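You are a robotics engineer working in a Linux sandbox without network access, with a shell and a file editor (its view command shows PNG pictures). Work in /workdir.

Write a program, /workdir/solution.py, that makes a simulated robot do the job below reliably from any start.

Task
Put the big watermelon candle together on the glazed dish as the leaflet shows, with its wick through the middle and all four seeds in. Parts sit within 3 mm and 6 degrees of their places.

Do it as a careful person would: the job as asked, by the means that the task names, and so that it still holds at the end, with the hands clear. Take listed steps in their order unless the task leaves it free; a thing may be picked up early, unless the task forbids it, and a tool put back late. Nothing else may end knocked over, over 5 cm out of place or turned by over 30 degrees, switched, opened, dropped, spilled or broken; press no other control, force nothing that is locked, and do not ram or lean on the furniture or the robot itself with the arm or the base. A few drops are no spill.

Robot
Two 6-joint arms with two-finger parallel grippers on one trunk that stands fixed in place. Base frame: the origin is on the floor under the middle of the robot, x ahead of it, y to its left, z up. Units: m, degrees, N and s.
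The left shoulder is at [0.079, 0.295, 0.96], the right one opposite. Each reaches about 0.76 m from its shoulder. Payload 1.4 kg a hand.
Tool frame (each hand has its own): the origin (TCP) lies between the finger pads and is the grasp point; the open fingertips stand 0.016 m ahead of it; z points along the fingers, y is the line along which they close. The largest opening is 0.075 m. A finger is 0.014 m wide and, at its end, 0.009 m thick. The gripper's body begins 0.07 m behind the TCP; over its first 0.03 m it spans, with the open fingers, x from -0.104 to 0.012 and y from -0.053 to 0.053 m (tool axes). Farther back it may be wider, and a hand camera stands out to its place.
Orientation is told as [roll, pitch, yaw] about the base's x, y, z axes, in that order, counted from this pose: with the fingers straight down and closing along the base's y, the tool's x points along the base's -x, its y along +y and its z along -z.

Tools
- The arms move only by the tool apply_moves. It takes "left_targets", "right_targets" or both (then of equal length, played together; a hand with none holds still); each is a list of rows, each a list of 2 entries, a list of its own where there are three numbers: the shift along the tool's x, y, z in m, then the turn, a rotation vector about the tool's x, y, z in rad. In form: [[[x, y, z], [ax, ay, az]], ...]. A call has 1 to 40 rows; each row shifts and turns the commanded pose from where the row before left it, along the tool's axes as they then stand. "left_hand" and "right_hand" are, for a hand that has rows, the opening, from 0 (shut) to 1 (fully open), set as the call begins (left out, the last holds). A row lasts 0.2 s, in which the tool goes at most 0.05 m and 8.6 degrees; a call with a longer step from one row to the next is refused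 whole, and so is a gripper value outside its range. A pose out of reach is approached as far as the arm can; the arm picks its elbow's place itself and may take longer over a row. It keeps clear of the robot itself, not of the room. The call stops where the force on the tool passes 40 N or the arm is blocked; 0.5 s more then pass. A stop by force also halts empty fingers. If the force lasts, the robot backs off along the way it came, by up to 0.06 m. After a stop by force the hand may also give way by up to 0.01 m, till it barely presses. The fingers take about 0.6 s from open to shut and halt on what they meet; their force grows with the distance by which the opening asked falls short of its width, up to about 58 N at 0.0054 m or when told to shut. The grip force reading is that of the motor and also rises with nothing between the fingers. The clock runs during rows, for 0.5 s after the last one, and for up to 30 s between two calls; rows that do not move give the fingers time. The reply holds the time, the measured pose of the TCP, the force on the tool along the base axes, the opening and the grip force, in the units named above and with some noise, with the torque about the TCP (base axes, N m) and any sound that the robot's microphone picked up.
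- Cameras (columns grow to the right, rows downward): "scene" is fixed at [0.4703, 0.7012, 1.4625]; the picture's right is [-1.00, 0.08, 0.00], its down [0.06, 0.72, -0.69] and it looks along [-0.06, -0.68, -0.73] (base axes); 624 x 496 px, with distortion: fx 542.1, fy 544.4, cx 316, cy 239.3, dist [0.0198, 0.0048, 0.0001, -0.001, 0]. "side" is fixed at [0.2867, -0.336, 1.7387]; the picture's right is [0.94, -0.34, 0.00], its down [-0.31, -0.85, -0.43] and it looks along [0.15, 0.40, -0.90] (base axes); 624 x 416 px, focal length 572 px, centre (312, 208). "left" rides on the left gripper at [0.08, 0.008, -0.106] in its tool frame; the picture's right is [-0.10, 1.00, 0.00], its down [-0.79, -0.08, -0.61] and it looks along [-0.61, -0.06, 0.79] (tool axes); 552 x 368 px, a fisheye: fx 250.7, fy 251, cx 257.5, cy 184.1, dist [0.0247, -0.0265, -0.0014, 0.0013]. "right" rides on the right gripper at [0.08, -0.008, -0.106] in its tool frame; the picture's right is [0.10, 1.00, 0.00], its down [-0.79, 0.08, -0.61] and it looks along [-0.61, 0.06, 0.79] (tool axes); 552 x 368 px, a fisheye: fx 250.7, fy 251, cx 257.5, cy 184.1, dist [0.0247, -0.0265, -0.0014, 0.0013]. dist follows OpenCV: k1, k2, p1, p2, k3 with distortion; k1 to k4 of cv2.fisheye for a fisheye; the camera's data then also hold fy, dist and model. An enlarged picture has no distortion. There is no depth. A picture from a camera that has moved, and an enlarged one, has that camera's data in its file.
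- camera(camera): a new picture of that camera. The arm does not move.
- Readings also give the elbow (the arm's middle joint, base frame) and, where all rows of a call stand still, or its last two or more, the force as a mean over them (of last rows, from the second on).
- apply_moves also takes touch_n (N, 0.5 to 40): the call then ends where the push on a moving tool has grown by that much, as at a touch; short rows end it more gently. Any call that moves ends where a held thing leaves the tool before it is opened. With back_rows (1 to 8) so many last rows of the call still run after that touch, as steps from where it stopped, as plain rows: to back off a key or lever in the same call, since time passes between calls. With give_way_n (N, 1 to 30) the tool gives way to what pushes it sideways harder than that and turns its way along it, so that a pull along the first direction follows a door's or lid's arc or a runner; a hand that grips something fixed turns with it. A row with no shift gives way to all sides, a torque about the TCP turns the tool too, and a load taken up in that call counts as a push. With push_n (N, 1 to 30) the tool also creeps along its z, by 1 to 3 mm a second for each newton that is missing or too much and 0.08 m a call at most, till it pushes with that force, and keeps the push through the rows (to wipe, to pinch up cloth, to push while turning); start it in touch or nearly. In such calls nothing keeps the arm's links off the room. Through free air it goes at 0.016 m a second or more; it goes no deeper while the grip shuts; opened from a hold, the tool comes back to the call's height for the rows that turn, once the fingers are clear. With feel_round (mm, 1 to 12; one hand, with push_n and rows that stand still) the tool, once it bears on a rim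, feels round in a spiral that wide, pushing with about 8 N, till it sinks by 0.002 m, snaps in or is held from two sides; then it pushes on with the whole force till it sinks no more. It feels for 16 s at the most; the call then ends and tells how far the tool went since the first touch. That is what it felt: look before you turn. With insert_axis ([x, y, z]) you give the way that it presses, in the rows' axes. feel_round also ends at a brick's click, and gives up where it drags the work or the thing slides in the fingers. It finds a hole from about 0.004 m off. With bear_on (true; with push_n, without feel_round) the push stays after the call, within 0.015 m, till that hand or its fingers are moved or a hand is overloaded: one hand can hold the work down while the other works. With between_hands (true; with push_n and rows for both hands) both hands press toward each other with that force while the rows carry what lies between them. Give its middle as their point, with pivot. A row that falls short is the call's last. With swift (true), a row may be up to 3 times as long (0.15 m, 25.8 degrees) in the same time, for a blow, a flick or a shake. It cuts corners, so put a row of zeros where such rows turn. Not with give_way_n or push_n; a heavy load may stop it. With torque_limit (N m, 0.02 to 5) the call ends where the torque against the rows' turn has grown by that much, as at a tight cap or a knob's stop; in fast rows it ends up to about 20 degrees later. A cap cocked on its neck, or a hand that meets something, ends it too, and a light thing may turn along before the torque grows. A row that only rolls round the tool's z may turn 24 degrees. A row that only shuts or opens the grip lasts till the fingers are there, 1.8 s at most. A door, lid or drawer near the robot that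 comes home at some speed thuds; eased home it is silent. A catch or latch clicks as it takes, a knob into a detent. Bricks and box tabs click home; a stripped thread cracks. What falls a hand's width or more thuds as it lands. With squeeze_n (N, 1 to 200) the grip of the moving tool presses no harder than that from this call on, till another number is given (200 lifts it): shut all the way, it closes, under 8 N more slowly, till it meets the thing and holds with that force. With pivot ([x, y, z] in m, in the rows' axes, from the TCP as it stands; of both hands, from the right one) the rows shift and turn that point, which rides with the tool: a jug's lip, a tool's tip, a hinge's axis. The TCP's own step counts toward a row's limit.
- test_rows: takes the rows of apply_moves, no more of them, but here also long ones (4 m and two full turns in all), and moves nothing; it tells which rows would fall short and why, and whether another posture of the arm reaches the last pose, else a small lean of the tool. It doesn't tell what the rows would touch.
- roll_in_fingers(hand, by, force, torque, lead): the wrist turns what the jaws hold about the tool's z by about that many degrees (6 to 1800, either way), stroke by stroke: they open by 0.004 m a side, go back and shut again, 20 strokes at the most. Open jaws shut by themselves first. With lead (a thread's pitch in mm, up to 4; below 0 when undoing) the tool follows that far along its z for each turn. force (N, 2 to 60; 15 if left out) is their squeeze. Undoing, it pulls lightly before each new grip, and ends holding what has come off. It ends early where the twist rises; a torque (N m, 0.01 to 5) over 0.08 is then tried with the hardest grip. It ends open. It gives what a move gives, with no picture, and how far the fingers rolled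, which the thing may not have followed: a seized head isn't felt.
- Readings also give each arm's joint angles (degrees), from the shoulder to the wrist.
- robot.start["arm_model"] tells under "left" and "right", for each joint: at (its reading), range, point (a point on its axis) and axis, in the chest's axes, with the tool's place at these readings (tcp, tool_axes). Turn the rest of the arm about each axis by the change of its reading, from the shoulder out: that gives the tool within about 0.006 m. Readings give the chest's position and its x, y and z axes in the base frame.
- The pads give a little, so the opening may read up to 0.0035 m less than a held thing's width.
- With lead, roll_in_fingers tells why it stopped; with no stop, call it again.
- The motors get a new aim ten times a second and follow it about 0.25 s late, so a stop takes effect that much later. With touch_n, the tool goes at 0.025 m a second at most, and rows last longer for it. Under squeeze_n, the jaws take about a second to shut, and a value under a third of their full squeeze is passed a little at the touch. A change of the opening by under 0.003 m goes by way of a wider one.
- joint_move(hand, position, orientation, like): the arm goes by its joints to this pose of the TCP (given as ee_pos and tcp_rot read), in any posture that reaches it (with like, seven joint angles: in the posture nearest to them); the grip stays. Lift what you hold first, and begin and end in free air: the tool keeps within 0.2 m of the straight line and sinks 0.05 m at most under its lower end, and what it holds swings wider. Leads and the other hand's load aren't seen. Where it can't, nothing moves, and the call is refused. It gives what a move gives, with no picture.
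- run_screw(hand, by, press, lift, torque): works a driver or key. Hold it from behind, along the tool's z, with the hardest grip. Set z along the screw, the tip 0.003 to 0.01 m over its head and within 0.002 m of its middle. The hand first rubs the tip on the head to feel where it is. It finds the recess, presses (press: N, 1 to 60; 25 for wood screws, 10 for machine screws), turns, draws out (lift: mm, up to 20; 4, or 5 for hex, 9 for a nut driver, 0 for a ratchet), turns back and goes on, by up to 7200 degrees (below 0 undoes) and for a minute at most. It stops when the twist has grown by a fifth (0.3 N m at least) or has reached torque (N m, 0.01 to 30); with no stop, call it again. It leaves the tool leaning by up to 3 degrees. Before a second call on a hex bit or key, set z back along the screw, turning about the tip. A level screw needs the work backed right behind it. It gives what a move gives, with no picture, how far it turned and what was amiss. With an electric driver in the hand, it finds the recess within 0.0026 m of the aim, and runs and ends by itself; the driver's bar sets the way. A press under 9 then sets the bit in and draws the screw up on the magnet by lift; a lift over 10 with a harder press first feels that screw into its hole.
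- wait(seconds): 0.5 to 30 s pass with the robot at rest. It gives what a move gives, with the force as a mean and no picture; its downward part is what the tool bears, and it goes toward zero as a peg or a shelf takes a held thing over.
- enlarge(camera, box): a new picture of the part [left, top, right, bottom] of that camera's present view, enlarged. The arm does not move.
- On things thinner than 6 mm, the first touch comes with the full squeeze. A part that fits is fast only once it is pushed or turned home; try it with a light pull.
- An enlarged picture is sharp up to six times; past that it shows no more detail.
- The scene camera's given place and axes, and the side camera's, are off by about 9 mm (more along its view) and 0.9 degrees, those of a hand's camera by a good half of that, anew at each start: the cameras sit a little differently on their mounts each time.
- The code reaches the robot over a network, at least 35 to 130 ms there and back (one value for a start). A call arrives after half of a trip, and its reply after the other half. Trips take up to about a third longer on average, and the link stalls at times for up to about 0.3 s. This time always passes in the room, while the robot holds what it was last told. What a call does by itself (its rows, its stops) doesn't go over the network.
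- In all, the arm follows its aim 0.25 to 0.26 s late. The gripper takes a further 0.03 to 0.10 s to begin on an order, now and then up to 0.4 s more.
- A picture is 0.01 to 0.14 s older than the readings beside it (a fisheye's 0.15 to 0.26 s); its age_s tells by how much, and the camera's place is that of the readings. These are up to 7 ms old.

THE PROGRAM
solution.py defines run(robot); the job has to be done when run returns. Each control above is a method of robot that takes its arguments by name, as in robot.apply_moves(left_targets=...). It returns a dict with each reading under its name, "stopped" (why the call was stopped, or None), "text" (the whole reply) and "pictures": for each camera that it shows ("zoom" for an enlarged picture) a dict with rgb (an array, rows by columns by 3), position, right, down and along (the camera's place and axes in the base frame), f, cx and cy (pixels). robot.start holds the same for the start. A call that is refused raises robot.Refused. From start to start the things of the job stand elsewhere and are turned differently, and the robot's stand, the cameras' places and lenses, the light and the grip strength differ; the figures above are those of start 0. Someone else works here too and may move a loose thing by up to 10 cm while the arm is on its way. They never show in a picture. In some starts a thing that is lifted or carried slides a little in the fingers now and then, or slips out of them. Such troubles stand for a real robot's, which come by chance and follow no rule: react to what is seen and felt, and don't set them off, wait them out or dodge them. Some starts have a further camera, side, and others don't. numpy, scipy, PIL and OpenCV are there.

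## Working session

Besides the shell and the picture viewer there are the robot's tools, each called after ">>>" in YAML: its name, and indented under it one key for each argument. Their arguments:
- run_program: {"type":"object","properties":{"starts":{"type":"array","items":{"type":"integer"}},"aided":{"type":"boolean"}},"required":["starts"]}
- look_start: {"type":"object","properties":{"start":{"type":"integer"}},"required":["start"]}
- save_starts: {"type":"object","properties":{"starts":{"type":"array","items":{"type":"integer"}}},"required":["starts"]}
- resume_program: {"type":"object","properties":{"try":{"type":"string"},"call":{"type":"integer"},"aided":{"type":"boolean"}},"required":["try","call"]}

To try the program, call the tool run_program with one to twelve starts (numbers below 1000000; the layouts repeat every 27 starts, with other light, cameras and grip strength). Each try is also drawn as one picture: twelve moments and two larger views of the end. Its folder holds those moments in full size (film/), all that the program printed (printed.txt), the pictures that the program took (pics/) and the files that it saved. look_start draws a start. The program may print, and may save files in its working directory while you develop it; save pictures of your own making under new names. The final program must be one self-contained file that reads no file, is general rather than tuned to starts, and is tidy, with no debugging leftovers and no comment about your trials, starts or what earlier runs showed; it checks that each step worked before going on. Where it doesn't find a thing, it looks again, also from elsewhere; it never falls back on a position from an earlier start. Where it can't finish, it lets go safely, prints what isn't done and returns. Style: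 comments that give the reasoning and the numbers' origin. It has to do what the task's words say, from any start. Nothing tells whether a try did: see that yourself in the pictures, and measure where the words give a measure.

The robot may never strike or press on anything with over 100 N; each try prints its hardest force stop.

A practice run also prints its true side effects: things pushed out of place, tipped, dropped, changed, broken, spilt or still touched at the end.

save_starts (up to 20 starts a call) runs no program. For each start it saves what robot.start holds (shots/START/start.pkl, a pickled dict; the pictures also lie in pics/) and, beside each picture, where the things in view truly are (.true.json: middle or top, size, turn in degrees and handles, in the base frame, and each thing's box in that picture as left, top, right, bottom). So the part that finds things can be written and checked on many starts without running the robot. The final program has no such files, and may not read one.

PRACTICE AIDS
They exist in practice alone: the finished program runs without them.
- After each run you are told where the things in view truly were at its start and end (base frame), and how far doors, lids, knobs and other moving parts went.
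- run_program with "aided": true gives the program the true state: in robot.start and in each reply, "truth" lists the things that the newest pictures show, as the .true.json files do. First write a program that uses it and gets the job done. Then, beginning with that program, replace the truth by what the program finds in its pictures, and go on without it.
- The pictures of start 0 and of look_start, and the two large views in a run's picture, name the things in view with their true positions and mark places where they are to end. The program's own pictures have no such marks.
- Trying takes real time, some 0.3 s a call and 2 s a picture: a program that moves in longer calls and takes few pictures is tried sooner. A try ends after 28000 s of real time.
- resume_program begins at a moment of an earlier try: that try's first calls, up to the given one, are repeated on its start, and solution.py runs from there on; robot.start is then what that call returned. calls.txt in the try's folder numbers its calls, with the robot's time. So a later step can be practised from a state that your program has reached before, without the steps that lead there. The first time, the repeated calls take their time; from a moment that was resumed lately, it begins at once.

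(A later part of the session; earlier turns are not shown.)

```bash
cd /workdir; cat src/e_room.py src/f_planner.py
```

```text
# ---------------------------------------------------------------------------------------------
# What stands where
# ---------------------------------------------------------------------------------------------

PARKING = {hand: shift(0.28, 0.38 * side, 1.0) @ tool_turn(0, 8 * DEG) for hand, side in SIDE.items()}


class Part:
    def __init__(self, shape, pose):
        self.shape, self.pose = shape, pose
        self.base = None      # the part that it sits on, once it is in the candle
        self.checked = False  # whether the pose has been measured, not only spotted
        self.lost = False     # whether it is no longer at the pose
        self.pockets_known = False

    @property
    def solid(self):
        return carry(self.pose, self.shape.solid)

    @property
    def middle(self):
        return carry(self.pose, self.shape.middle)

    @property
    def top(self):
        return self.solid[:, 2].max()

    def is_in(self, other):
        return self.base is not None and (self.base is other or self.base.is_in(other))

    def posts(self):
        """Upright cylinders that cover it: x, y, radius and top."""
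        shape = self.shape
        radius = 2 * MM if shape is WICK else shape.radius
        if self.lost:  # anywhere within the 10 cm by which it may have been moved
            return [(*self.middle[:2], radius + 0.1, BOARD_TOP + max(shape.height, 2 * radius))]
        if is_upright(self.pose):
            return [(*carry(self.pose, [0, 0, shape.height])[:2], radius, self.top)]
        axis = carry(self.pose, np.linspace([0, 0, 0], [0, 0, shape.height], 7))
        return [(x, y, radius, min(z + radius, self.top)) for x, y, z in axis]


def is_upright(pose):
    """A part across the board's edge leans by some degrees; one that has fallen, by far more."""
    return tilt_of(pose) < 15 * DEG


def beyond(sideways, upward):
    """The distance to a block, from those to its side and its top; below zero inside."""
    return (np.hypot(np.maximum(sideways, 0), np.maximum(upward, 0))
            + np.minimum(np.maximum(sideways, upward), 0))


class Room:
    def __init__(self, board):
        self.board = board                            # the middle of the board's top
        self.leaflet = shift(*board + [LEAFLET_FOOT, 0, TABLE_TOP - BOARD_TOP])  # its foot's line
        self.dish = Part(DISH, shift(*board + DISH_ON_BOARD))
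        self.parts = [self.dish]

    def level_at(self, points):
        """The height of the board or the table under the points."""
        on_board = (np.abs(points[..., :2] - self.board[:2]) < BOARD_HALF).all(-1)
        return np.where(on_board, BOARD_TOP, TABLE_TOP)

    def posts(self, but=None, lost=True):
        return np.array([post for part in self.parts if part is not but and (lost or not part.lost)
                         for post in part.posts()])

    def off_rack(self, points):
        corners = RACK_SOLID[:, :2] + self.board[:2]
        return np.maximum(corners.min(0) - points[..., :2], points[..., :2] - corners.max(0)).max(-1)

    def bright_lines(self):
        """Solids round the furniture's edges that shine like a wick."""
        (x, y), thin = BOARD_HALF, np.array([-2.5, 2.5]) * MM
        rim = [box(side * x + thin, (low, low + y / 2), thin) for side in (1, -1)
               for low in np.arange(-2, 2) * y / 2]
        rim += [box((-x, x), side * y + thin, thin) for side in (1, -1)]
        foot = [box((-LEAFLET_LIP, 0.002), (low, low + 0.14), (0, 0.008)) for low in np.arange(-2, 2) * 0.14]
        return ([solid + self.board for solid in rim + [RACK_SOLID]]
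                + [carry(self.leaflet, solid) for solid in foot])

    def clearance(self, points, posts):
        """Each point's distance to the furniture and the posts."""
        local, z = points - self.board, points[:, 2]
        x, y, up = carry(inverse(self.leaflet), points).T
        off_leaflet = np.maximum(up * math.cos(LEAFLET_SLOPE)
                                 - (x + LEAFLET_LIP) * math.sin(LEAFLET_SLOPE),
                                 np.abs(y) - LEAFLET_HALF)
        off_posts = beyond(length(points[:, None, :2] - posts[:, :2]) - posts[:, 2],
                           z[:, None] - posts[:, 3])
        return np.minimum.reduce([
            z - TABLE_TOP, beyond((np.abs(local[:, :2]) - BOARD_HALF).max(1), local[:, 2]),
            beyond(self.off_rack(points), local[:, 2] - RACK_SOLID[:, 2].max()), off_leaflet,
            local[:, 1] - TABLE_RIGHT, off_posts.min(1)])

    def free_places(self, part):
        """Well spread places on the board with room for the part and the fingers round it."""
        reach = part.shape.radius if is_upright(part.pose) else part.shape.height / 2 + 0.01
        limit = BOARD_HALF - reach - 0.012
        places = box(*(np.arange(-half, half, 0.012) for half in limit), (0,)) + self.board
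        posts = self.posts(but=part)
        room = np.minimum((length(places[:, None, :2] - posts[:, :2]) - posts[:, 2]).min(1),
                          self.off_rack(places) + 0.01)
        places = places[room > reach + 0.024]
        far = [length(places[:, :2] - arm_root(hand)[:2]) for hand in SIDE]
        # Some that both arms reach, and some at each arm's best distance.
        chosen = []
        for cost, count in ((np.maximum(*far), 4), (abs(far[0] - 0.38), 2), (abs(far[1] - 0.38), 2)):
            cost = cost + 0.1 * length(places - part.middle)
            for _ in range(count):
                apart = [i for i in np.argsort(cost)
                         if all(length(places[i] - other) > 0.05 for other in chosen)]
                chosen += [places[i] for i in apart[:1]]
        return chosen


# ---------------------------------------------------------------------------------------------
# Choosing holds and ways
# ---------------------------------------------------------------------------------------------

HEADINGS = np.arange(24) * 15 * DEG
PITCH_STEP, STEEPEST = 7.5 * DEG, 54 * DEG
FINGER_ROOM = 8 * MM  # between each open finger and the part
LET_GO = 4 * MM       # how far each finger opens to let go
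# Nearer than this to the stand that carries the arms, or to what is on it, rows fall short.
STAND_FRONT, STAND_TOP, TRUNK_FRONT = 0.17, 0.875, 0.12
HOVER = 12 * MM       # how far the fingertips stay over a part while the camera checks it


def lowest_tip(tool):
    return carry(tool, box((-TIP_HALF_WIDTH, TIP_HALF_WIDTH), (0,), (FINGER_TIP,)))[:, 2].min()


def standing_at(place, turn, shape):
    """The pose with this attitude in which the shape rests with its middle over the place."""
    pose = turn.copy()
    pose[:3, 3] = place - carry(turn, shape.middle) + turn[:3, 3]
    return raised(pose, place[2] - carry(pose, shape.solid)[:, 2].min())


def is_parked(arm):
    return length(gap(arm.tool, PARKING[arm.hand])[:3]) < 0.06


class Hold:
    """A way to hold a part. Only an exact hold leaves it so that it can go into the candle."""

    def __init__(self, arm, grip, width, style, exact, cost):
        self.arm, self.grip, self.width = arm, grip, width  # grip: the tool in the part's frame
        self.style, self.exact, self.cost = style, exact, cost
        self.opening = min(MAX_OPENING, width + 2 * FINGER_ROOM)


class Planner:
    """Weighs moves in the room as it stands, leaving out the part that is to be moved."""

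    DETOUR = 5.0  # what putting a part down on the way costs, in the units of strain()

    def __init__(self, room, arms, part=None):
        self.room, self.arms, self.part = room, arms, part
        self.posts = room.posts(but=part)
        self.known = {}

    def clearance(self, arm, tool, opening, load=None):
        """The least distance of the gripper, and the points of its load, from anything."""
        middles, radii = gripper_balls(opening)
        if load is not None:
            middles, radii = np.vstack([middles, load]), np.append(radii, np.zeros(len(load)))
        points = carry(tool, middles)
        other = carry(PARKING["left" if arm.hand == "right" else "right"], [-0.02, 0, -0.1])
        free = np.minimum(self.room.clearance(points, self.posts), length(points - other) - 0.15)
        q = arm.calibration.joints(tool) if tool[0, 3] < 0.4 else None
        if q is not None:  # the robot keeps clear of itself by the pose that it reads
            x, _, z = carry(tool_at(arm.hand, q), middles).T
            free = np.minimum.reduce([free, beyond(x - STAND_FRONT, z - STAND_TOP), x - TRUNK_FRONT])
        return (free - radii).min()

    @staticmethod
    def joint_strain(arm, tool):
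        """Grows toward the joints' limits and a straight elbow, where leads find no room."""
        q = arm.calibration.joints(tool)
        if q is None:
            return math.inf
        margins = np.minimum(q - JOINT_LOW, JOINT_HIGH - q) / DEG - [0, 0, 12, 0, 0, 0]
        if margins.min() < 4:
            return math.inf
        return np.sum((np.maximum(0, [12, 12, 28, 12, 12, 12] - margins) / [6, 6, 14, 6, 6, 6]) ** 2)

    def strain(self, arm, tool, opening, rise):
        """The cost of coming down by the rise to this pose; 1 is a small drawback."""
        key = (arm.hand, round(opening, 3), round(rise, 2), (np.round(tool, 4) + 0.0).tobytes())
            cost = self.joint_strain(arm, tool)
            if cost < math.inf:
                cost = max(cost, self.joint_strain(arm, raised(tool, rise + 0.005)))
            if cost < math.inf:
                # The pose itself may be tight by design; a little higher it should not be.
                tight, above = (self.clearance(arm, raised(tool, up), opening) for up in (0, 5 * MM))
                lean = math.acos(min(1.0, -tool[2, 2]))
                cost += ((max(0, 5 * MM - above) / (2 * MM)) ** 2 + (lean / (28 * DEG)) ** 2
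                         if tight > 0 else math.inf)
            self.known[key] = cost

    # Holds

    @staticmethod
    def grip(heading, pitch, point, tip_height, lean=0.0):
        """The tool's pose in a part's frame with the pads on the line up from the point."""
        tool = tool_turn(heading, pitch)
        # The fingertips lean toward the part's axis.
        tool = nudged(tool, np.append(np.zeros(3), lean * np.cross(UP, unit(point))))
        # The middle of the pad's area on the part moves to its back edge as the tool leans.
        tool[:3, 3] = point - carry(tool, [3 * MM * math.sin(pitch), 0, 12.5 * MM])
        return raised(tool, tip_height - lowest_tip(tool))

    def _grips(self, shape, pose):
        """Grips across the part's axis: the grip, its width, its style, and if it is exact."""
        upright = is_upright(pose)
        if upright:
            headings = HEADINGS - (bearing(pose[:, 0]) if shape.is_round else 0)
            depths = [shape.depth]
        else:  # the fingers close along the one level line across the axis
            level = np.cross(UP, pose[:3, 2]) @ pose[:3, :3]
            headings = bearing(level) + np.array([-90, 90]) * DEG
            depths = [k * shape.depth for k in (1, 2, 3) if k * shape.depth < 0.65 * shape.height]
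        for heading, notch in itertools.product(headings, range(-20, 21)):
            turn = tool_turn(heading, notch * PITCH_STEP)
            if (pose @ turn)[2, 2] > -math.cos(STEEPEST):
                continue
            exact = upright and (shape.is_round or abs(turn[1, 1]) > 0.99)
            for side, (point, width) in enumerate(shape.grips(turn[:3, 1])):
                for depth in depths:
                    yield (self.grip(heading, notch * PITCH_STEP, point, shape.height - depth,
                                     shape.lean), width, (notch, side), exact)

    def _rough_grips(self, shape, pose):
        """Grips at the middle of a fallen part from any side, only to bring it nearer."""
        solid = carry(pose, shape.solid)
        for heading, notch in itertools.product(HEADINGS[::2], range(7)):
            closing = tool_turn(heading, 0)[:3, 1]
            across, middle = solid @ closing, carry(pose, shape.middle)
            if shape is not WICK and np.ptp(across) < MAX_OPENING - 12 * MM:
                middle += closing * ((across.max() + across.min()) / 2 - middle @ closing)
                tool = self.grip(heading, notch * PITCH_STEP, middle, middle[2] - 6 * MM)
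                yield inverse(pose) @ tool, np.ptp(across), None, False

    def holds(self, shape, pose, only_exact=False):
        """The holds that can be taken of a shape at this pose, the best first."""
        grips = list(self._grips(shape, pose))
        if not is_upright(pose):
            grips += self._rough_grips(shape, pose)
        top, holds = carry(pose, shape.solid)[:, 2].max(), []
        for grip, width, style, exact in grips:
            if only_exact and not exact:
                continue
            tool, cost = pose @ grip, 0.0 if exact else 1.0 if style else 3.0
            if not is_upright(pose):
                # Low things are taken with the fingertips just over the ground.
                lift = self.room.level_at(tool[:3, 3]) + 1 * MM - lowest_tip(tool)
                if lift > 6 * MM:
                    continue
                tool, cost = raised(tool, max(lift, 0)), cost + max(lift, 0) / (3 * MM)
            for arm in self.arms:
                hold = Hold(arm, inverse(pose) @ tool, width, style, exact, cost)
                hold.cost += self.strain(arm, tool, hold.opening, top + HOVER - lowest_tip(tool))
                if hold.cost < math.inf:
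                    holds.append(hold)
        holds.sort(key=lambda hold: hold.cost)
        if shape.is_round and is_upright(pose):  # here the headings differ in little but their cost
            seen = collections.Counter()
            holds = [hold for hold in holds if not seen.update([(hold.arm, hold.style)])
                     and seen[hold.arm, hold.style] <= 2]
        return holds

    # Transfers

    def _best(self, holds, ends, rise, weight=1.0, limit=math.inf):
        """The cheapest (cost, hold, end) of the holds and the (pose, cost) ends."""
        best = (limit, None, None)
        for hold, (end, cost) in itertools.product(holds, ends):
            cost += hold.cost
            if cost < best[0]:
                cost += weight * self.strain(hold.arm, end @ hold.grip, hold.width + 2 * LET_GO, rise)
                if cost < best[0]:
                    best = (cost, hold, end)
        return best

    def finish(self, pose, goals, rise):
        """Straight into the candle, where strain counts double as it needs the finest aim."""
        holds = self.holds(self.part.shape, pose, only_exact=True) if is_upright(pose) else []
        return self._best(holds, goals(pose), rise, 2.0)

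    def _turned(self, place, attitude):
        return [standing_at(place, spin("z", turn) @ attitude, self.part.shape) for turn in HEADINGS]

    @staticmethod
    def _tilted(pose, tilt):
        """The pose's attitude, tipped in its own upright plane till it has the tilt."""
        axis = unit(np.cross(UP, pose[:3, 2]))
        return nudged(pose, np.append(np.zeros(3), axis * (tilt - tilt_of(pose))))

    def _erect(self, pose, place):
        holds = [hold for hold in self.holds(self.part.shape, pose) if hold.style]
        return self._best(holds, [(end, 0) for end in self._turned(place, self._tilted(pose, 0))], HOVER)

    def transfer(self, goals, rise):
        """The next move of the part: the hold, the pose to take it to, and if that is a goal.

        goals(pose) lists the (pose, cost) ends in the candle for the part at that pose, which are
        come down to by the rise. A part that no single hold takes there, or only a poor one, is
        first put down where it can be taken better.
        """
        shape, pose = self.part.shape, self.part.pose
        cost, hold, end = self.finish(pose, goals, rise)
        if cost < self.DETOUR + 3:
            return hold, end, True
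        holds, places, ends = self.holds(shape, pose), self.room.free_places(self.part), []
        for place in places:
            onward = None
            for stop in self._turned(place, self._tilted(pose, 0)):
                if onward is None or not shape.is_round:
                    onward = self.finish(stop, goals, rise)[0]
                # Where the candle is not reached from there either, a further stop will follow.
                ends.append((stop, self.DETOUR + min(onward, 30 + 20 * length(place - self.room.board))))
        detour = self._best([each for each in holds if each.style], ends, HOVER, limit=cost)
        if detour[1] is None and hold is None and not is_upright(pose):
            # It can't be stood up from where it is: lay it down where and how it can be.
            lying = self._tilted(pose, shape.lying_tilt(pose))
            ends = [(stop, self._erect(stop, place)[0]) for place in places[::2]
                    for stop in self._turned(place, lying)[::2]]
            detour = self._best(holds, ends, HOVER)
        if detour[1] is not None:
            return detour[1], detour[2], False
        if hold is None:
            raise Trouble(f"there is no way to take the {shape.name}")
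        return hold, end, True

    def aside(self, arm):
        """Where the part in the arm's fingers is best put down, as it is or standing."""
        shape, pose = self.part.shape, arm.tool @ arm.in_hand
        hold = Hold(arm, inverse(arm.in_hand), arm.opening, None, False, 0.0)
        attitudes = [(self._tilted(pose, 0), 0), (self._tilted(pose, shape.lying_tilt(pose)), 20)]
        ends = [(end, cost) for place in self.room.free_places(self.part)
                for attitude, cost in attitudes for end in self._turned(place, attitude)]
        end = self._best([hold], ends, HOVER)[2]
        if end is None:
            raise Trouble(f"there is no place to put the {shape.name} down")
        return end

    # Ways

    def viewpoints(self, point, distance, count, tried):
        """Arms and poses that look at a point from different sides, the easiest first.

        With the point on the tool's axis, the camera sees it clear of the fingers.
        """
        options = []
        for arm, heading, pitch in itertools.product(self.arms, HEADINGS[::2], (0, 15, 30, 45, 60)):
            tool = shift(*point) @ tool_turn(heading, pitch * DEG) @ shift(z=-distance)
            cost = self.strain(arm, tool, MAX_OPENING, 0) + 4 * length(gap(arm.tool, tool) * [1, 1, 1, .1, .1, .1])
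            if cost < math.inf and self.clearance(arm, tool, MAX_OPENING) > 0.015:
                options.append((cost + is_parked(arm), arm, tool))
        eyes = [camera[:3, 3] for camera in tried]
        for _, arm, tool in sorted(options, key=lambda option: option[0]):
            eye = (tool @ arm.calibration.mount)[:3, 3]
            if len(eyes) < count + len(tried) and all(length(eye - other) > 0.1 for other in eyes):
                eyes.append(eye)
                yield arm, tool

    @staticmethod
    def _via(arm, tool, height, pull):
        """Joints for about this pose at a height, drawn toward the shoulder as far as is needed."""
        inward = unit((arm_root(arm.hand) - tool[:3, 3]) * [1, 1, 0])
        for more in np.arange(0, 0.2, 0.005):
            q = arm.calibration.joints(shift(*inward * (pull + more)) @ raised(tool, height - tool[2, 3]))
            if q is not None and q[2] > JOINT_LOW[2] + 14 * DEG:
                return np.clip(q, JOINT_LOW + 4 * DEG, JOINT_HIGH - 4 * DEG)
        return None

    def route(self, arm, goal, opening):
        """Joint angles to pass on the lowest way to the goal that keeps 2 cm from everything.

        Low, because a part that slips out of the fingers should not fall far.
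        """
        load = None
        if arm.held:
            solid = arm.held.shape.solid
            load = carry(arm.in_hand, solid[::6 if len(solid) > 50 else 1])

        def room_along(start, end):
            shares = np.linspace(0, 1, 2 + int(np.abs(end - start).max() / (2 * DEG)))
            return min(self.clearance(arm, arm.calibration.tool(start + share * (end - start)),
                                      opening, load) for share in shares)

        start, end = arm.links, arm.joints(goal)
        at_start, at_end = room_along(start, start), room_along(end, end)
        if np.abs(end - start).max() < 3 * DEG and room_along(start, end) > 3 * MM:
            return [end]
        if room_along(start, end) > 0.025:
            return [end]
        heights = np.arange(min(arm.tool[2, 3], goal[2, 3]) + 0.015, 1.06, 0.015)
        for pull, height in sorted(itertools.product((0, 0.04, 0.09), heights), key=sum):
            vias = [self._via(arm, tool, max(height, tool[2, 3]), pull) for tool in (arm.tool, goal)]
            if (vias[0] is not None and vias[1] is not None and room_along(*vias) > 0.02
                    and room_along(start, vias[0]) > min(at_start, 0.01) - 4 * MM
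                    and room_along(vias[1], end) > min(at_end, 0.01) - 4 * MM):
                return [q for q, near in zip(vias, (start, end))
                        if np.abs(q - near).max() > 0.5 * DEG] + [end]
        raise Trouble(f"there is no free way for the {arm.hand} arm")
```

```bash
cd /workdir; cat src/g_spot.py src/h_eyes.py
```

```text
# ---------------------------------------------------------------------------------------------
# Spotting things in wide pictures
# ---------------------------------------------------------------------------------------------

# How a thing shows on a level at some height (mm): its material fills a disc or ring (radii in
# mm), and not the rings beside that. 'usual' is the contrast that it has in good pictures.
Mark = collections.namedtuple("Mark", "material height ring beside usual")
MARKS = {
    DISH: [Mark("teal", 15, (0, 75), [(90, 117)], 0.8)],
    RIND: [Mark("green", 22, (0, 36), [(52, 68)], 0.7)],
    HEART: [Mark("red", 27, (0, 24), [(36, 48)], 0.7)],
    PITH: [Mark("pale", 48, (31, 36), [(20, 28), (39, 47)], 0.2),  # its rim
           Mark("pale", 30, (0, 26), [(44, 60)], 0.3)],            # fallen
    WICK: [Mark("steel", 1, (4, 8), [(0, 2), (11, 15)], 0.12)],    # its disc round the dark collar
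    SEED: [Mark("dark", 9, (0, 4.5), [(11, 16)], 0.6)],
}
FALLEN_DISC = [Mark(material, 8, (0, 3.5), [(9, 14)], 0.3) for material in ("dark", "pale")]
FAINT = 0.25  # of the usual contrast: below this a mark is not worth a closer look


def level_grid(xs, ys, height, cell):
    x, y = np.meshgrid(np.arange(*xs, cell), np.arange(*ys, cell), indexing="ij")
    return np.stack([x, y, np.full_like(x, height)], -1)


def ring_mean(values, weights, inner, outer):
    """The weighted mean over a ring round each cell (radii in cells), and the share weighed."""
    steps = np.arange(-int(outer), int(outer) + 1)
    radius = np.hypot(steps[:, None], steps)
    kernel = ((radius >= inner) & (radius <= outer)).astype(np.float32)
    total, share = (cv2.filter2D(image.astype(np.float32), -1, kernel / kernel.sum(),
                                 borderType=cv2.BORDER_CONSTANT)
                    for image in (values * weights, weights))
    return total / np.maximum(share, 1e-3), share


def votes(pictures, mark, grid):
    """How well the pictures agree that the mark is at each place; 1 is as well as usual."""
    cell = (grid[1, 0, 0] - grid[0, 0, 0]) / MM
    total, weight = 0.0, 0.15  # a place that is hardly seen gets few votes
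    for picture in pictures:
        pixels = picture.pixels(grid)
        match, seen = tone(sample(picture.colours, pixels), mark.material), picture.sees(pixels)
        (within, share), *beside = (ring_mean(match, seen, *np.divide(radii, cell))
                                    for radii in [mark.ring] + mark.beside)
        contrast = (within - np.max([mean for mean, _ in beside], 0)) / mark.usual
        # Near and steep views count most.
        ray = grid - picture.eye
        share = ramp(share, 0.3, 0.8) * (ray[..., 2] / length(ray)) ** 2 * 0.3 / length(ray)
        total, weight = total + share * np.clip(contrast, -0.2, 1.3), weight + share
    return total / weight


def spot_dish(picture):
    """Roughly where a picture shows the dish, anywhere in front of the robot."""
    mark = MARKS[DISH][0]
    grid = level_grid((0.12, 0.72), (-0.40, 0.45), BOARD_TOP + mark.height * MM, 4 * MM)
    score = votes([picture], mark, grid)
    return grid.reshape(-1, 3)[score.argmax()] if score.max() > 0.4 else None


def spot(room, pictures, mark, count):
    """The best (score, place on the ground) for a mark, apart from what is known to be there."""
    cell = float(np.clip(mark.ring[1] / 12, 1.2, 3.0)) * MM
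    grid = room.board + level_grid((TABLE_NEAR - 0.01, LEAFLET_FOOT + 0.04),
                                   (TABLE_RIGHT, TABLE_LEFT), 0, cell)
    grid[..., 2] = room.level_at(grid) + mark.height * MM
    score, found = votes(pictures, mark, grid), []
    places, score = grid[score > FAINT], score[score > FAINT]
    # Nothing lies inside the furniture; this also leaves out the drawings on the leaflet.
    score[room.clearance(places, room.posts(lost=False)) < min(0.3 * mark.height, 3) * MM] = 0
    if mark.material == "dark":  # the rack's holes are dark even with no seed in them
        score[room.off_rack(places) < 0] -= 0.35
    while len(found) < count and score.max(initial=0) > FAINT:
        best = places[score.argmax()]
        found.append((score.max(), best - mark.height * MM * UP))
        score[length(places - best) < mark.beside[-1][0] * 1.2 * MM] = 0
    return found


def fallen_wicks(room, place):
    """The poses in which a wick comes to rest that tips over with its disc at the place."""
    heading, tilt = np.meshgrid(np.arange(0, 360, 3) * DEG, np.arange(15, 110, 1.5) * DEG, indexing="ij")
    axes = np.stack([np.sin(tilt) * np.cos(heading), np.sin(tilt) * np.sin(heading), np.cos(tilt)], -1)
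    feet = place + WICK.DISC * np.sin(tilt)[..., None] * UP
    points = feet[:, :, None] + np.linspace(0.018, WICK.height, 6)[:, None] * axes[:, :, None]
    room_left = room.clearance(points.reshape(-1, 3), room.posts(lost=False)).reshape(points.shape[:-1])
    touch = (room_left.min(-1) < WICK.STICK + 0.5 * MM).argmax(1)
    return np.array([shift(*feet[i, j]) @ spin("z", heading[i, j]) @ spin("y", tilt[i, j])
                     for i, j in enumerate(touch)])


def stick_votes(pictures, poses):
    """Lit from above, a fallen wick is a thin line that is brighter than both its sides."""
    points = poses[:, None, :3, 3] + np.linspace(0.010, 0.064, 19)[:, None] * poses[:, None, :3, 2]
    total, weight = 0.0, 15.0
    for picture in pictures:
        level, pixels = np.log(picture.colours[..., 1] + 0.1), picture.pixels(points)
        across = unit(pixels[:, -1] - pixels[:, 0])[:, None, ::-1] * [1, -1]
        across *= 2.5 + 2 * MM * picture.scale_at(points[0, 0])
        # The brightest pixel nearby is taken, as the poses are only rough.
        line = sample(cv2.dilate(level, np.ones((3, 3))), pixels) - np.maximum(
            sample(level, pixels + across), sample(level, pixels - across))
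        seen = picture.sees(pixels)
        total, weight = total + (np.clip(line / 0.15, -1, 1) * seen).sum(1), weight + seen.sum(1)
    return total / weight


def candidates(room, pictures, shape):
    """Rough poses at which the pictures may show a loose part of this shape, the best first."""
    solids = [part.solid for part in room.parts if part is not room.dish and not part.lost]
    pictures = [picture.without(solids) for picture in pictures]
    found = [(score, shift(*place)) for mark in MARKS[shape]
             for score, place in spot(room, pictures, mark, 6 if shape is SEED else 2)]
    if shape is WICK and all(score < 0.65 for score, _ in found):
        lines = [picture.without(room.bright_lines()) for picture in pictures]
        for score, place in (each for mark in FALLEN_DISC for each in spot(room, pictures, mark, 6)):
            poses = fallen_wicks(room, place)
            scores = stick_votes(lines, poses) * min(1.0, score + 0.3)
            found.append((0.8 * scores.max(), poses[scores.argmax()]))
    return [pose for score, pose in sorted(found, key=lambda pair: -pair[0]) if score > FAINT]


# ---------------------------------------------------------------------------------------------
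# Measuring with the hands' cameras
# ---------------------------------------------------------------------------------------------

def covariance_along(frame, spread):
    turn = np.kron(np.eye(2), frame[:3, :3])
    return turn @ np.diag(np.square(spread)) @ turn.T


class Eyes:
    def __init__(self, room):
        self.room = room

    # Calibration

    def find_mount(self, arm):
        """The open fingers show how the camera sits on the hand."""
        tips = np.vstack([FINGER_LINE * [1, side, 1] + [0, side * MAX_OPENING / 2, 0]
                          for side in (1, -1)])[[1, 4, 7, 9, 12, 15]]
        picture = arm.zoom(carry(arm.tool, tips), 8 * MM, masked=False)
        picture.pose = arm.calibration.mount
        fit = Fit([picture], finger_edges, np.eye(4), spread_of(4, 4, 0.4), 12 * MM)
        if fit.support > 0.6:
            arm.calibration.mount = inverse(fit.pose) @ arm.calibration.mount
        return fit.support > 0.6

    def find_grey(self, arm, picture):
        """Takes the board's colour as the measure for this camera's colours."""
        pixels = picture.pixels(level_grid((-0.12, 0.12), (-0.3, 0.3), 0, 0.01) + self.room.board)
        grey = np.median(sample(picture.colours, pixels[picture.sees(pixels)]), 0)
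        arm.grey, picture.colours = arm.grey * grey, picture.colours / grey.astype(np.float32)

    def take_bearings(self, arm, picture, links):
        """Finds the camera from the landmarks in a wide picture, and calibrates the arm by it."""
        room, calibration = self.room, arm.calibration
        picture.pose = calibration.tool(links) @ calibration.mount
        doubt = calibration.doubt(links)
        # The landmarks are moved in place of the camera, in a frame that has it at its origin.
        frame = shift(*picture.eye)

        def edges(eye):
            return [edge.moved(inverse(frame) @ pose)
                    for pose, edges_of in ((room.dish.pose, DISH.edges), (shift(*room.board), board_edges))
                    for edge in edges_of(carry(inverse(pose) @ frame, eye))]

        guesses = [frame]
        if not calibration.sights:
            # Readings may be off by 6 degrees. Start from the likeliest pose that brings the dish
            # to where it is seen, and from others along the three ways that then stay most open.
            dish = spot_dish(picture)
            if dish is None:
                return False
            known, seen = room.dish.middle - picture.eye, unit(dish - picture.eye)
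            across = np.linalg.svd(seen[None])[2][1:]
            slopes = np.hstack([across, np.cross(known, across)])
            gain = doubt @ slopes.T @ np.linalg.inv(slopes @ doubt @ slopes.T + np.eye(2) * 1e-5)
            likeliest = -gain @ across @ known
            variances, ways = np.linalg.eigh((doubt - gain @ slopes @ doubt)[3:, 3:])
            guesses = [nudged(frame, likeliest)] + [
                nudged(frame, likeliest + side * np.append(np.cross(known, turn), turn))
                for turn in (ways * np.sqrt(variances)).T for side in (1.4, -1.4)]
        # Three standard deviations of the camera's turn, at the usual 0.3 m, and some more.
        reach = min(0.03, 0.9 * math.sqrt(np.trace(doubt[3:, 3:])) + 3 * MM)
        view = picture.without([part.solid for part in room.parts if part is not room.dish])
        fit = max((Fit([view], edges, guess, doubt, reach) for guess in guesses), key=support_of)
        if fit.seen < 40 or fit.support < (0.6 if calibration.sights else 0.7):
            return False
        picture.pose = frame @ inverse(fit.pose) @ picture.pose
        calibration.add(links, picture.pose, fit.information)
        return True

    def find_leaflet(self, pictures):
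        """Where its foot runs decides how near to it a part can be taken."""
        room = self.room
        nearest = sorted(pictures, key=lambda picture: length(picture.eye - room.leaflet[:3, 3]))
        fit = Fit([self.unhidden(picture, room.dish) for picture in nearest[:8]], leaflet_edges,
                  room.leaflet, np.array([12 * MM] + [1e-5] * 4 + [2 * DEG]), 22 * MM)
        # If it is not made out, it is taken to be as near as it may be.
        room.leaflet = fit.pose if fit.support > 0.5 else shift(x=-0.02) @ room.leaflet

    # Parts

    def unhidden(self, picture, part):
        """The picture without the other parts that may stand in front of this one."""
        solids = []
        for other in self.room.parts:
            if other is part or other is self.room.dish or other.lost or part.is_in(other):
                continue
            solid = other.solid
            if other.base is not None:  # only what stands out of its base
                solid[:, 2] = np.maximum(solid[:, 2], other.base.top)
            nearer = length(other.middle - picture.eye) < length(part.middle - picture.eye)
            if (part is self.room.dish or solid[:, 2].min() > part.middle[2]
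                    or nearer and other.top > part.pose[2, 3] + 8 * MM):
                solids.append(solid)
        return picture.without(solids)

    def fit(self, part, picture, spread, reach, guess=None):
        """Fits a part to a picture, starting from where it is believed to be."""
        shape, guess = part.shape, part.pose if guess is None else guess
        cover = -math.inf  # the height up to which it is sunk in something
        if part.base is not None and (shape, part.base.shape) != (WICK, PITH):
            cover = part.base.top
        elif shape is SEED and is_upright(guess) and self.room.off_rack(guess[:3, 3]) < 0:
            cover = BOARD_TOP + RACK_SOLID[:, 2].max()

        def edges(eye):
            found = shape.edges(eye) + (shape.pocket_edges() if part.pockets_known else [])
            found = [edge.only(carry(guess, edge.points)[:, 2] > cover + 1.5 * MM) for edge in found]
            return [edge for edge in found if len(edge.points)]

        return Fit([self.unhidden(picture, part)], edges, guess, spread, reach)

    @staticmethod
    def at_rest(part, across, turn=6.0):
        """How far a part that stands or lies may be from where it is believed to be."""
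        upright = is_upright(part.pose)
        if upright and part.shape.is_round and not part.pockets_known:
            turn = 0.01  # nothing shows it
        return np.append(spread_of(across, 0.6, 0.5 if upright else 1.2)[:5], turn * DEG)

    def _guesses(self, part):
        """The ways in which a spotted part may stand or lie; the usual ones come first."""
        shape, place = part.shape, part.middle
        place[2] = self.room.level_at(place)
        turns = [spin("z", heading) for heading in HEADINGS[::2]]
        if shape is WICK and not is_upright(part.pose):
            return [[part.pose @ shift(z=along * MM) for along in (0, -5, 5)]]
        upright = [standing_at(place, turn, shape) for turn in turns[:1 if shape.is_round else None]]
        return [upright] + [[standing_at(place, turn @ attitude, shape) for turn in turns]
                            for attitude in shape.fallen]

    def recognise(self, part, picture):
        """Tells whether a spotted part is there, and measures how it stands or lies."""
        shape, best = part.shape, None
        part.pockets_known = False
        for rank, guesses in enumerate(self._guesses(part)):
            for guess in guesses:
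                spread = self.at_rest(Part(shape, guess), 8, 15)
                fit = self.fit(part, picture, spread, min(0.025, 3 * MM + 0.4 * shape.radius), guess)
                fit.support -= 0.04 * min(rank, 2)
                if fit.seen >= 30 and (best is None or fit.support > best.support):
                    best = fit
            if best is not None and best.support > 0.85:
                break
        if best is None or best.support < 0.68:
            return False
        part.pose, part.checked = best.pose, True
        if shape is HEART and is_upright(part.pose):
            self.find_pockets(part, picture)
        return True

    def find_pockets(self, heart, picture):
        """Turns the heart's pose so that its four pockets lie where the picture is darkest."""
        picture = self.unhidden(picture, heart)
        points = np.stack([circle(radius * MM, HEART.height) for radius in (17, 19, 21, 23)])
        pixels = picture.pixels(carry(heart.pose, points))
        red, seen = sample(picture.colours, pixels)[..., 0], picture.sees(pixels)
        if seen.mean() > 0.5:
            waves = np.exp(4j * np.arctan2(points[..., 1], points[..., 0]))[seen]
            heart.pose = heart.pose @ spin("z", np.angle(np.sum((red[seen].mean() - red[seen]) * waves)) / 4)
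            heart.pockets_known = True

    @staticmethod
    def seed_shift(seed, picture):
        """How far a seed held by its flats is seen from where it is believed to be, or None.

        The fingers hide its sides, so only its ends are looked for, along its middle line. That
        gives the shift across the line of sight.
        """
        ray, across = unit(seed.middle - picture.eye), seed.pose[:3, 1]
        way = unit(np.cross(across, ray))
        way *= -np.sign(way @ picture.pose[:3, 1])  # from its cap toward its foot
        line = carry(seed.pose, SEED.solid * [1, 0, 1]) - picture.eye
        line = line / (line @ ray)[:, None] * length(seed.middle - picture.eye)
        cap, foot = line[(line @ way).argmin()], line[(line @ way).argmax()]
        size = round(length(foot - cap) / (0.1 * MM))  # the line is sampled each 0.1 mm
        points = picture.eye + cap + np.outer(np.arange(-40, size + 85) / size, foot - cap)
        # The blackest of some parallel lines finds its thin tip.
        pixels = picture.pixels(points + np.outer(np.linspace(-0.8, 0.8, 5) * MM, across)[:, None])
        sums = np.cumsum(tone(sample(picture.colours, pixels), "black").max(0))

        def step_at(index):
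            return (sums[index + 8] - 2 * sums[index] + sums[index - 8]) / 8

        caps = np.arange(10, 115)
        filled, shifts = (sums[caps + size] - sums[caps]) / size, (caps - 39.5) * 0.1 * MM
        # Its foot is seen against the dark pocket, so that end counts half. Mostly it hasn't moved.
        steps = step_at(caps) - 0.5 * step_at(caps + size)
        best = (2 * filled + steps - 0.2 * ramp(np.abs(shifts), 1.2 * MM, 2 * MM)).argmax()
        return shifts[best] * way if filled[best] > 0.6 and steps[best] > 0.15 else None

    def seated_pose(self, part, picture):
        """Where a picture shows the part resting flat on its base, or None if it does not."""
        base, dish, seat = part.base, self.room.dish, inverse(part.base.pose) @ part.pose
        # The dish tells the camera's pose, so that all in the candle is measured against it.
        fit = self.fit(dish, picture, self.at_rest(dish, 2), 3 * MM)
        if fit.support > 0.55:
            picture.pose = dish.pose @ inverse(fit.pose) @ picture.pose
        flat = np.array([1, 1, 0.3, 0.3, 0.3, 1])
        if base is not dish:
            fit = self.fit(base, picture, self.at_rest(base, 2) * flat, 3 * MM)
            if fit.support > 0.55:
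                base.pose = fit.pose
        part.pose = base.pose @ seat
        fit = self.fit(part, picture, self.at_rest(part, 2, 4) * flat, 4 * MM)
        print(" ", part.shape.name, f"{fit.support:.2f}", gap(part.pose, fit.pose) / spread_of(1, 1, 1), gap(dish.pose, fit.pose)[:2] / MM)
        return fit.pose if fit.support > 0.65 and fit.seen >= 15 else None

    def is_gone(self, part, picture):
        """Whether a wide picture has a good view of a standing part's place, and shows it empty."""
        mark, place = MARKS[part.shape][0], part.pose[:3, 3]
        picture = self.unhidden(picture, part)
        half, ray = mark.beside[-1][1] * MM + 0.004, part.middle - picture.eye
        grid = level_grid((-half, half), (-half, half), mark.height * MM, half / 20) + place
        if (not is_upright(part.pose) or length(ray) > 0.33 or ray[2] > -0.7 * length(ray)
                or picture.sees(picture.pixels(grid)).mean() < 0.75):
            return False
        return votes([picture], mark, grid)[16:25, 16:25].max() < 0.1
```

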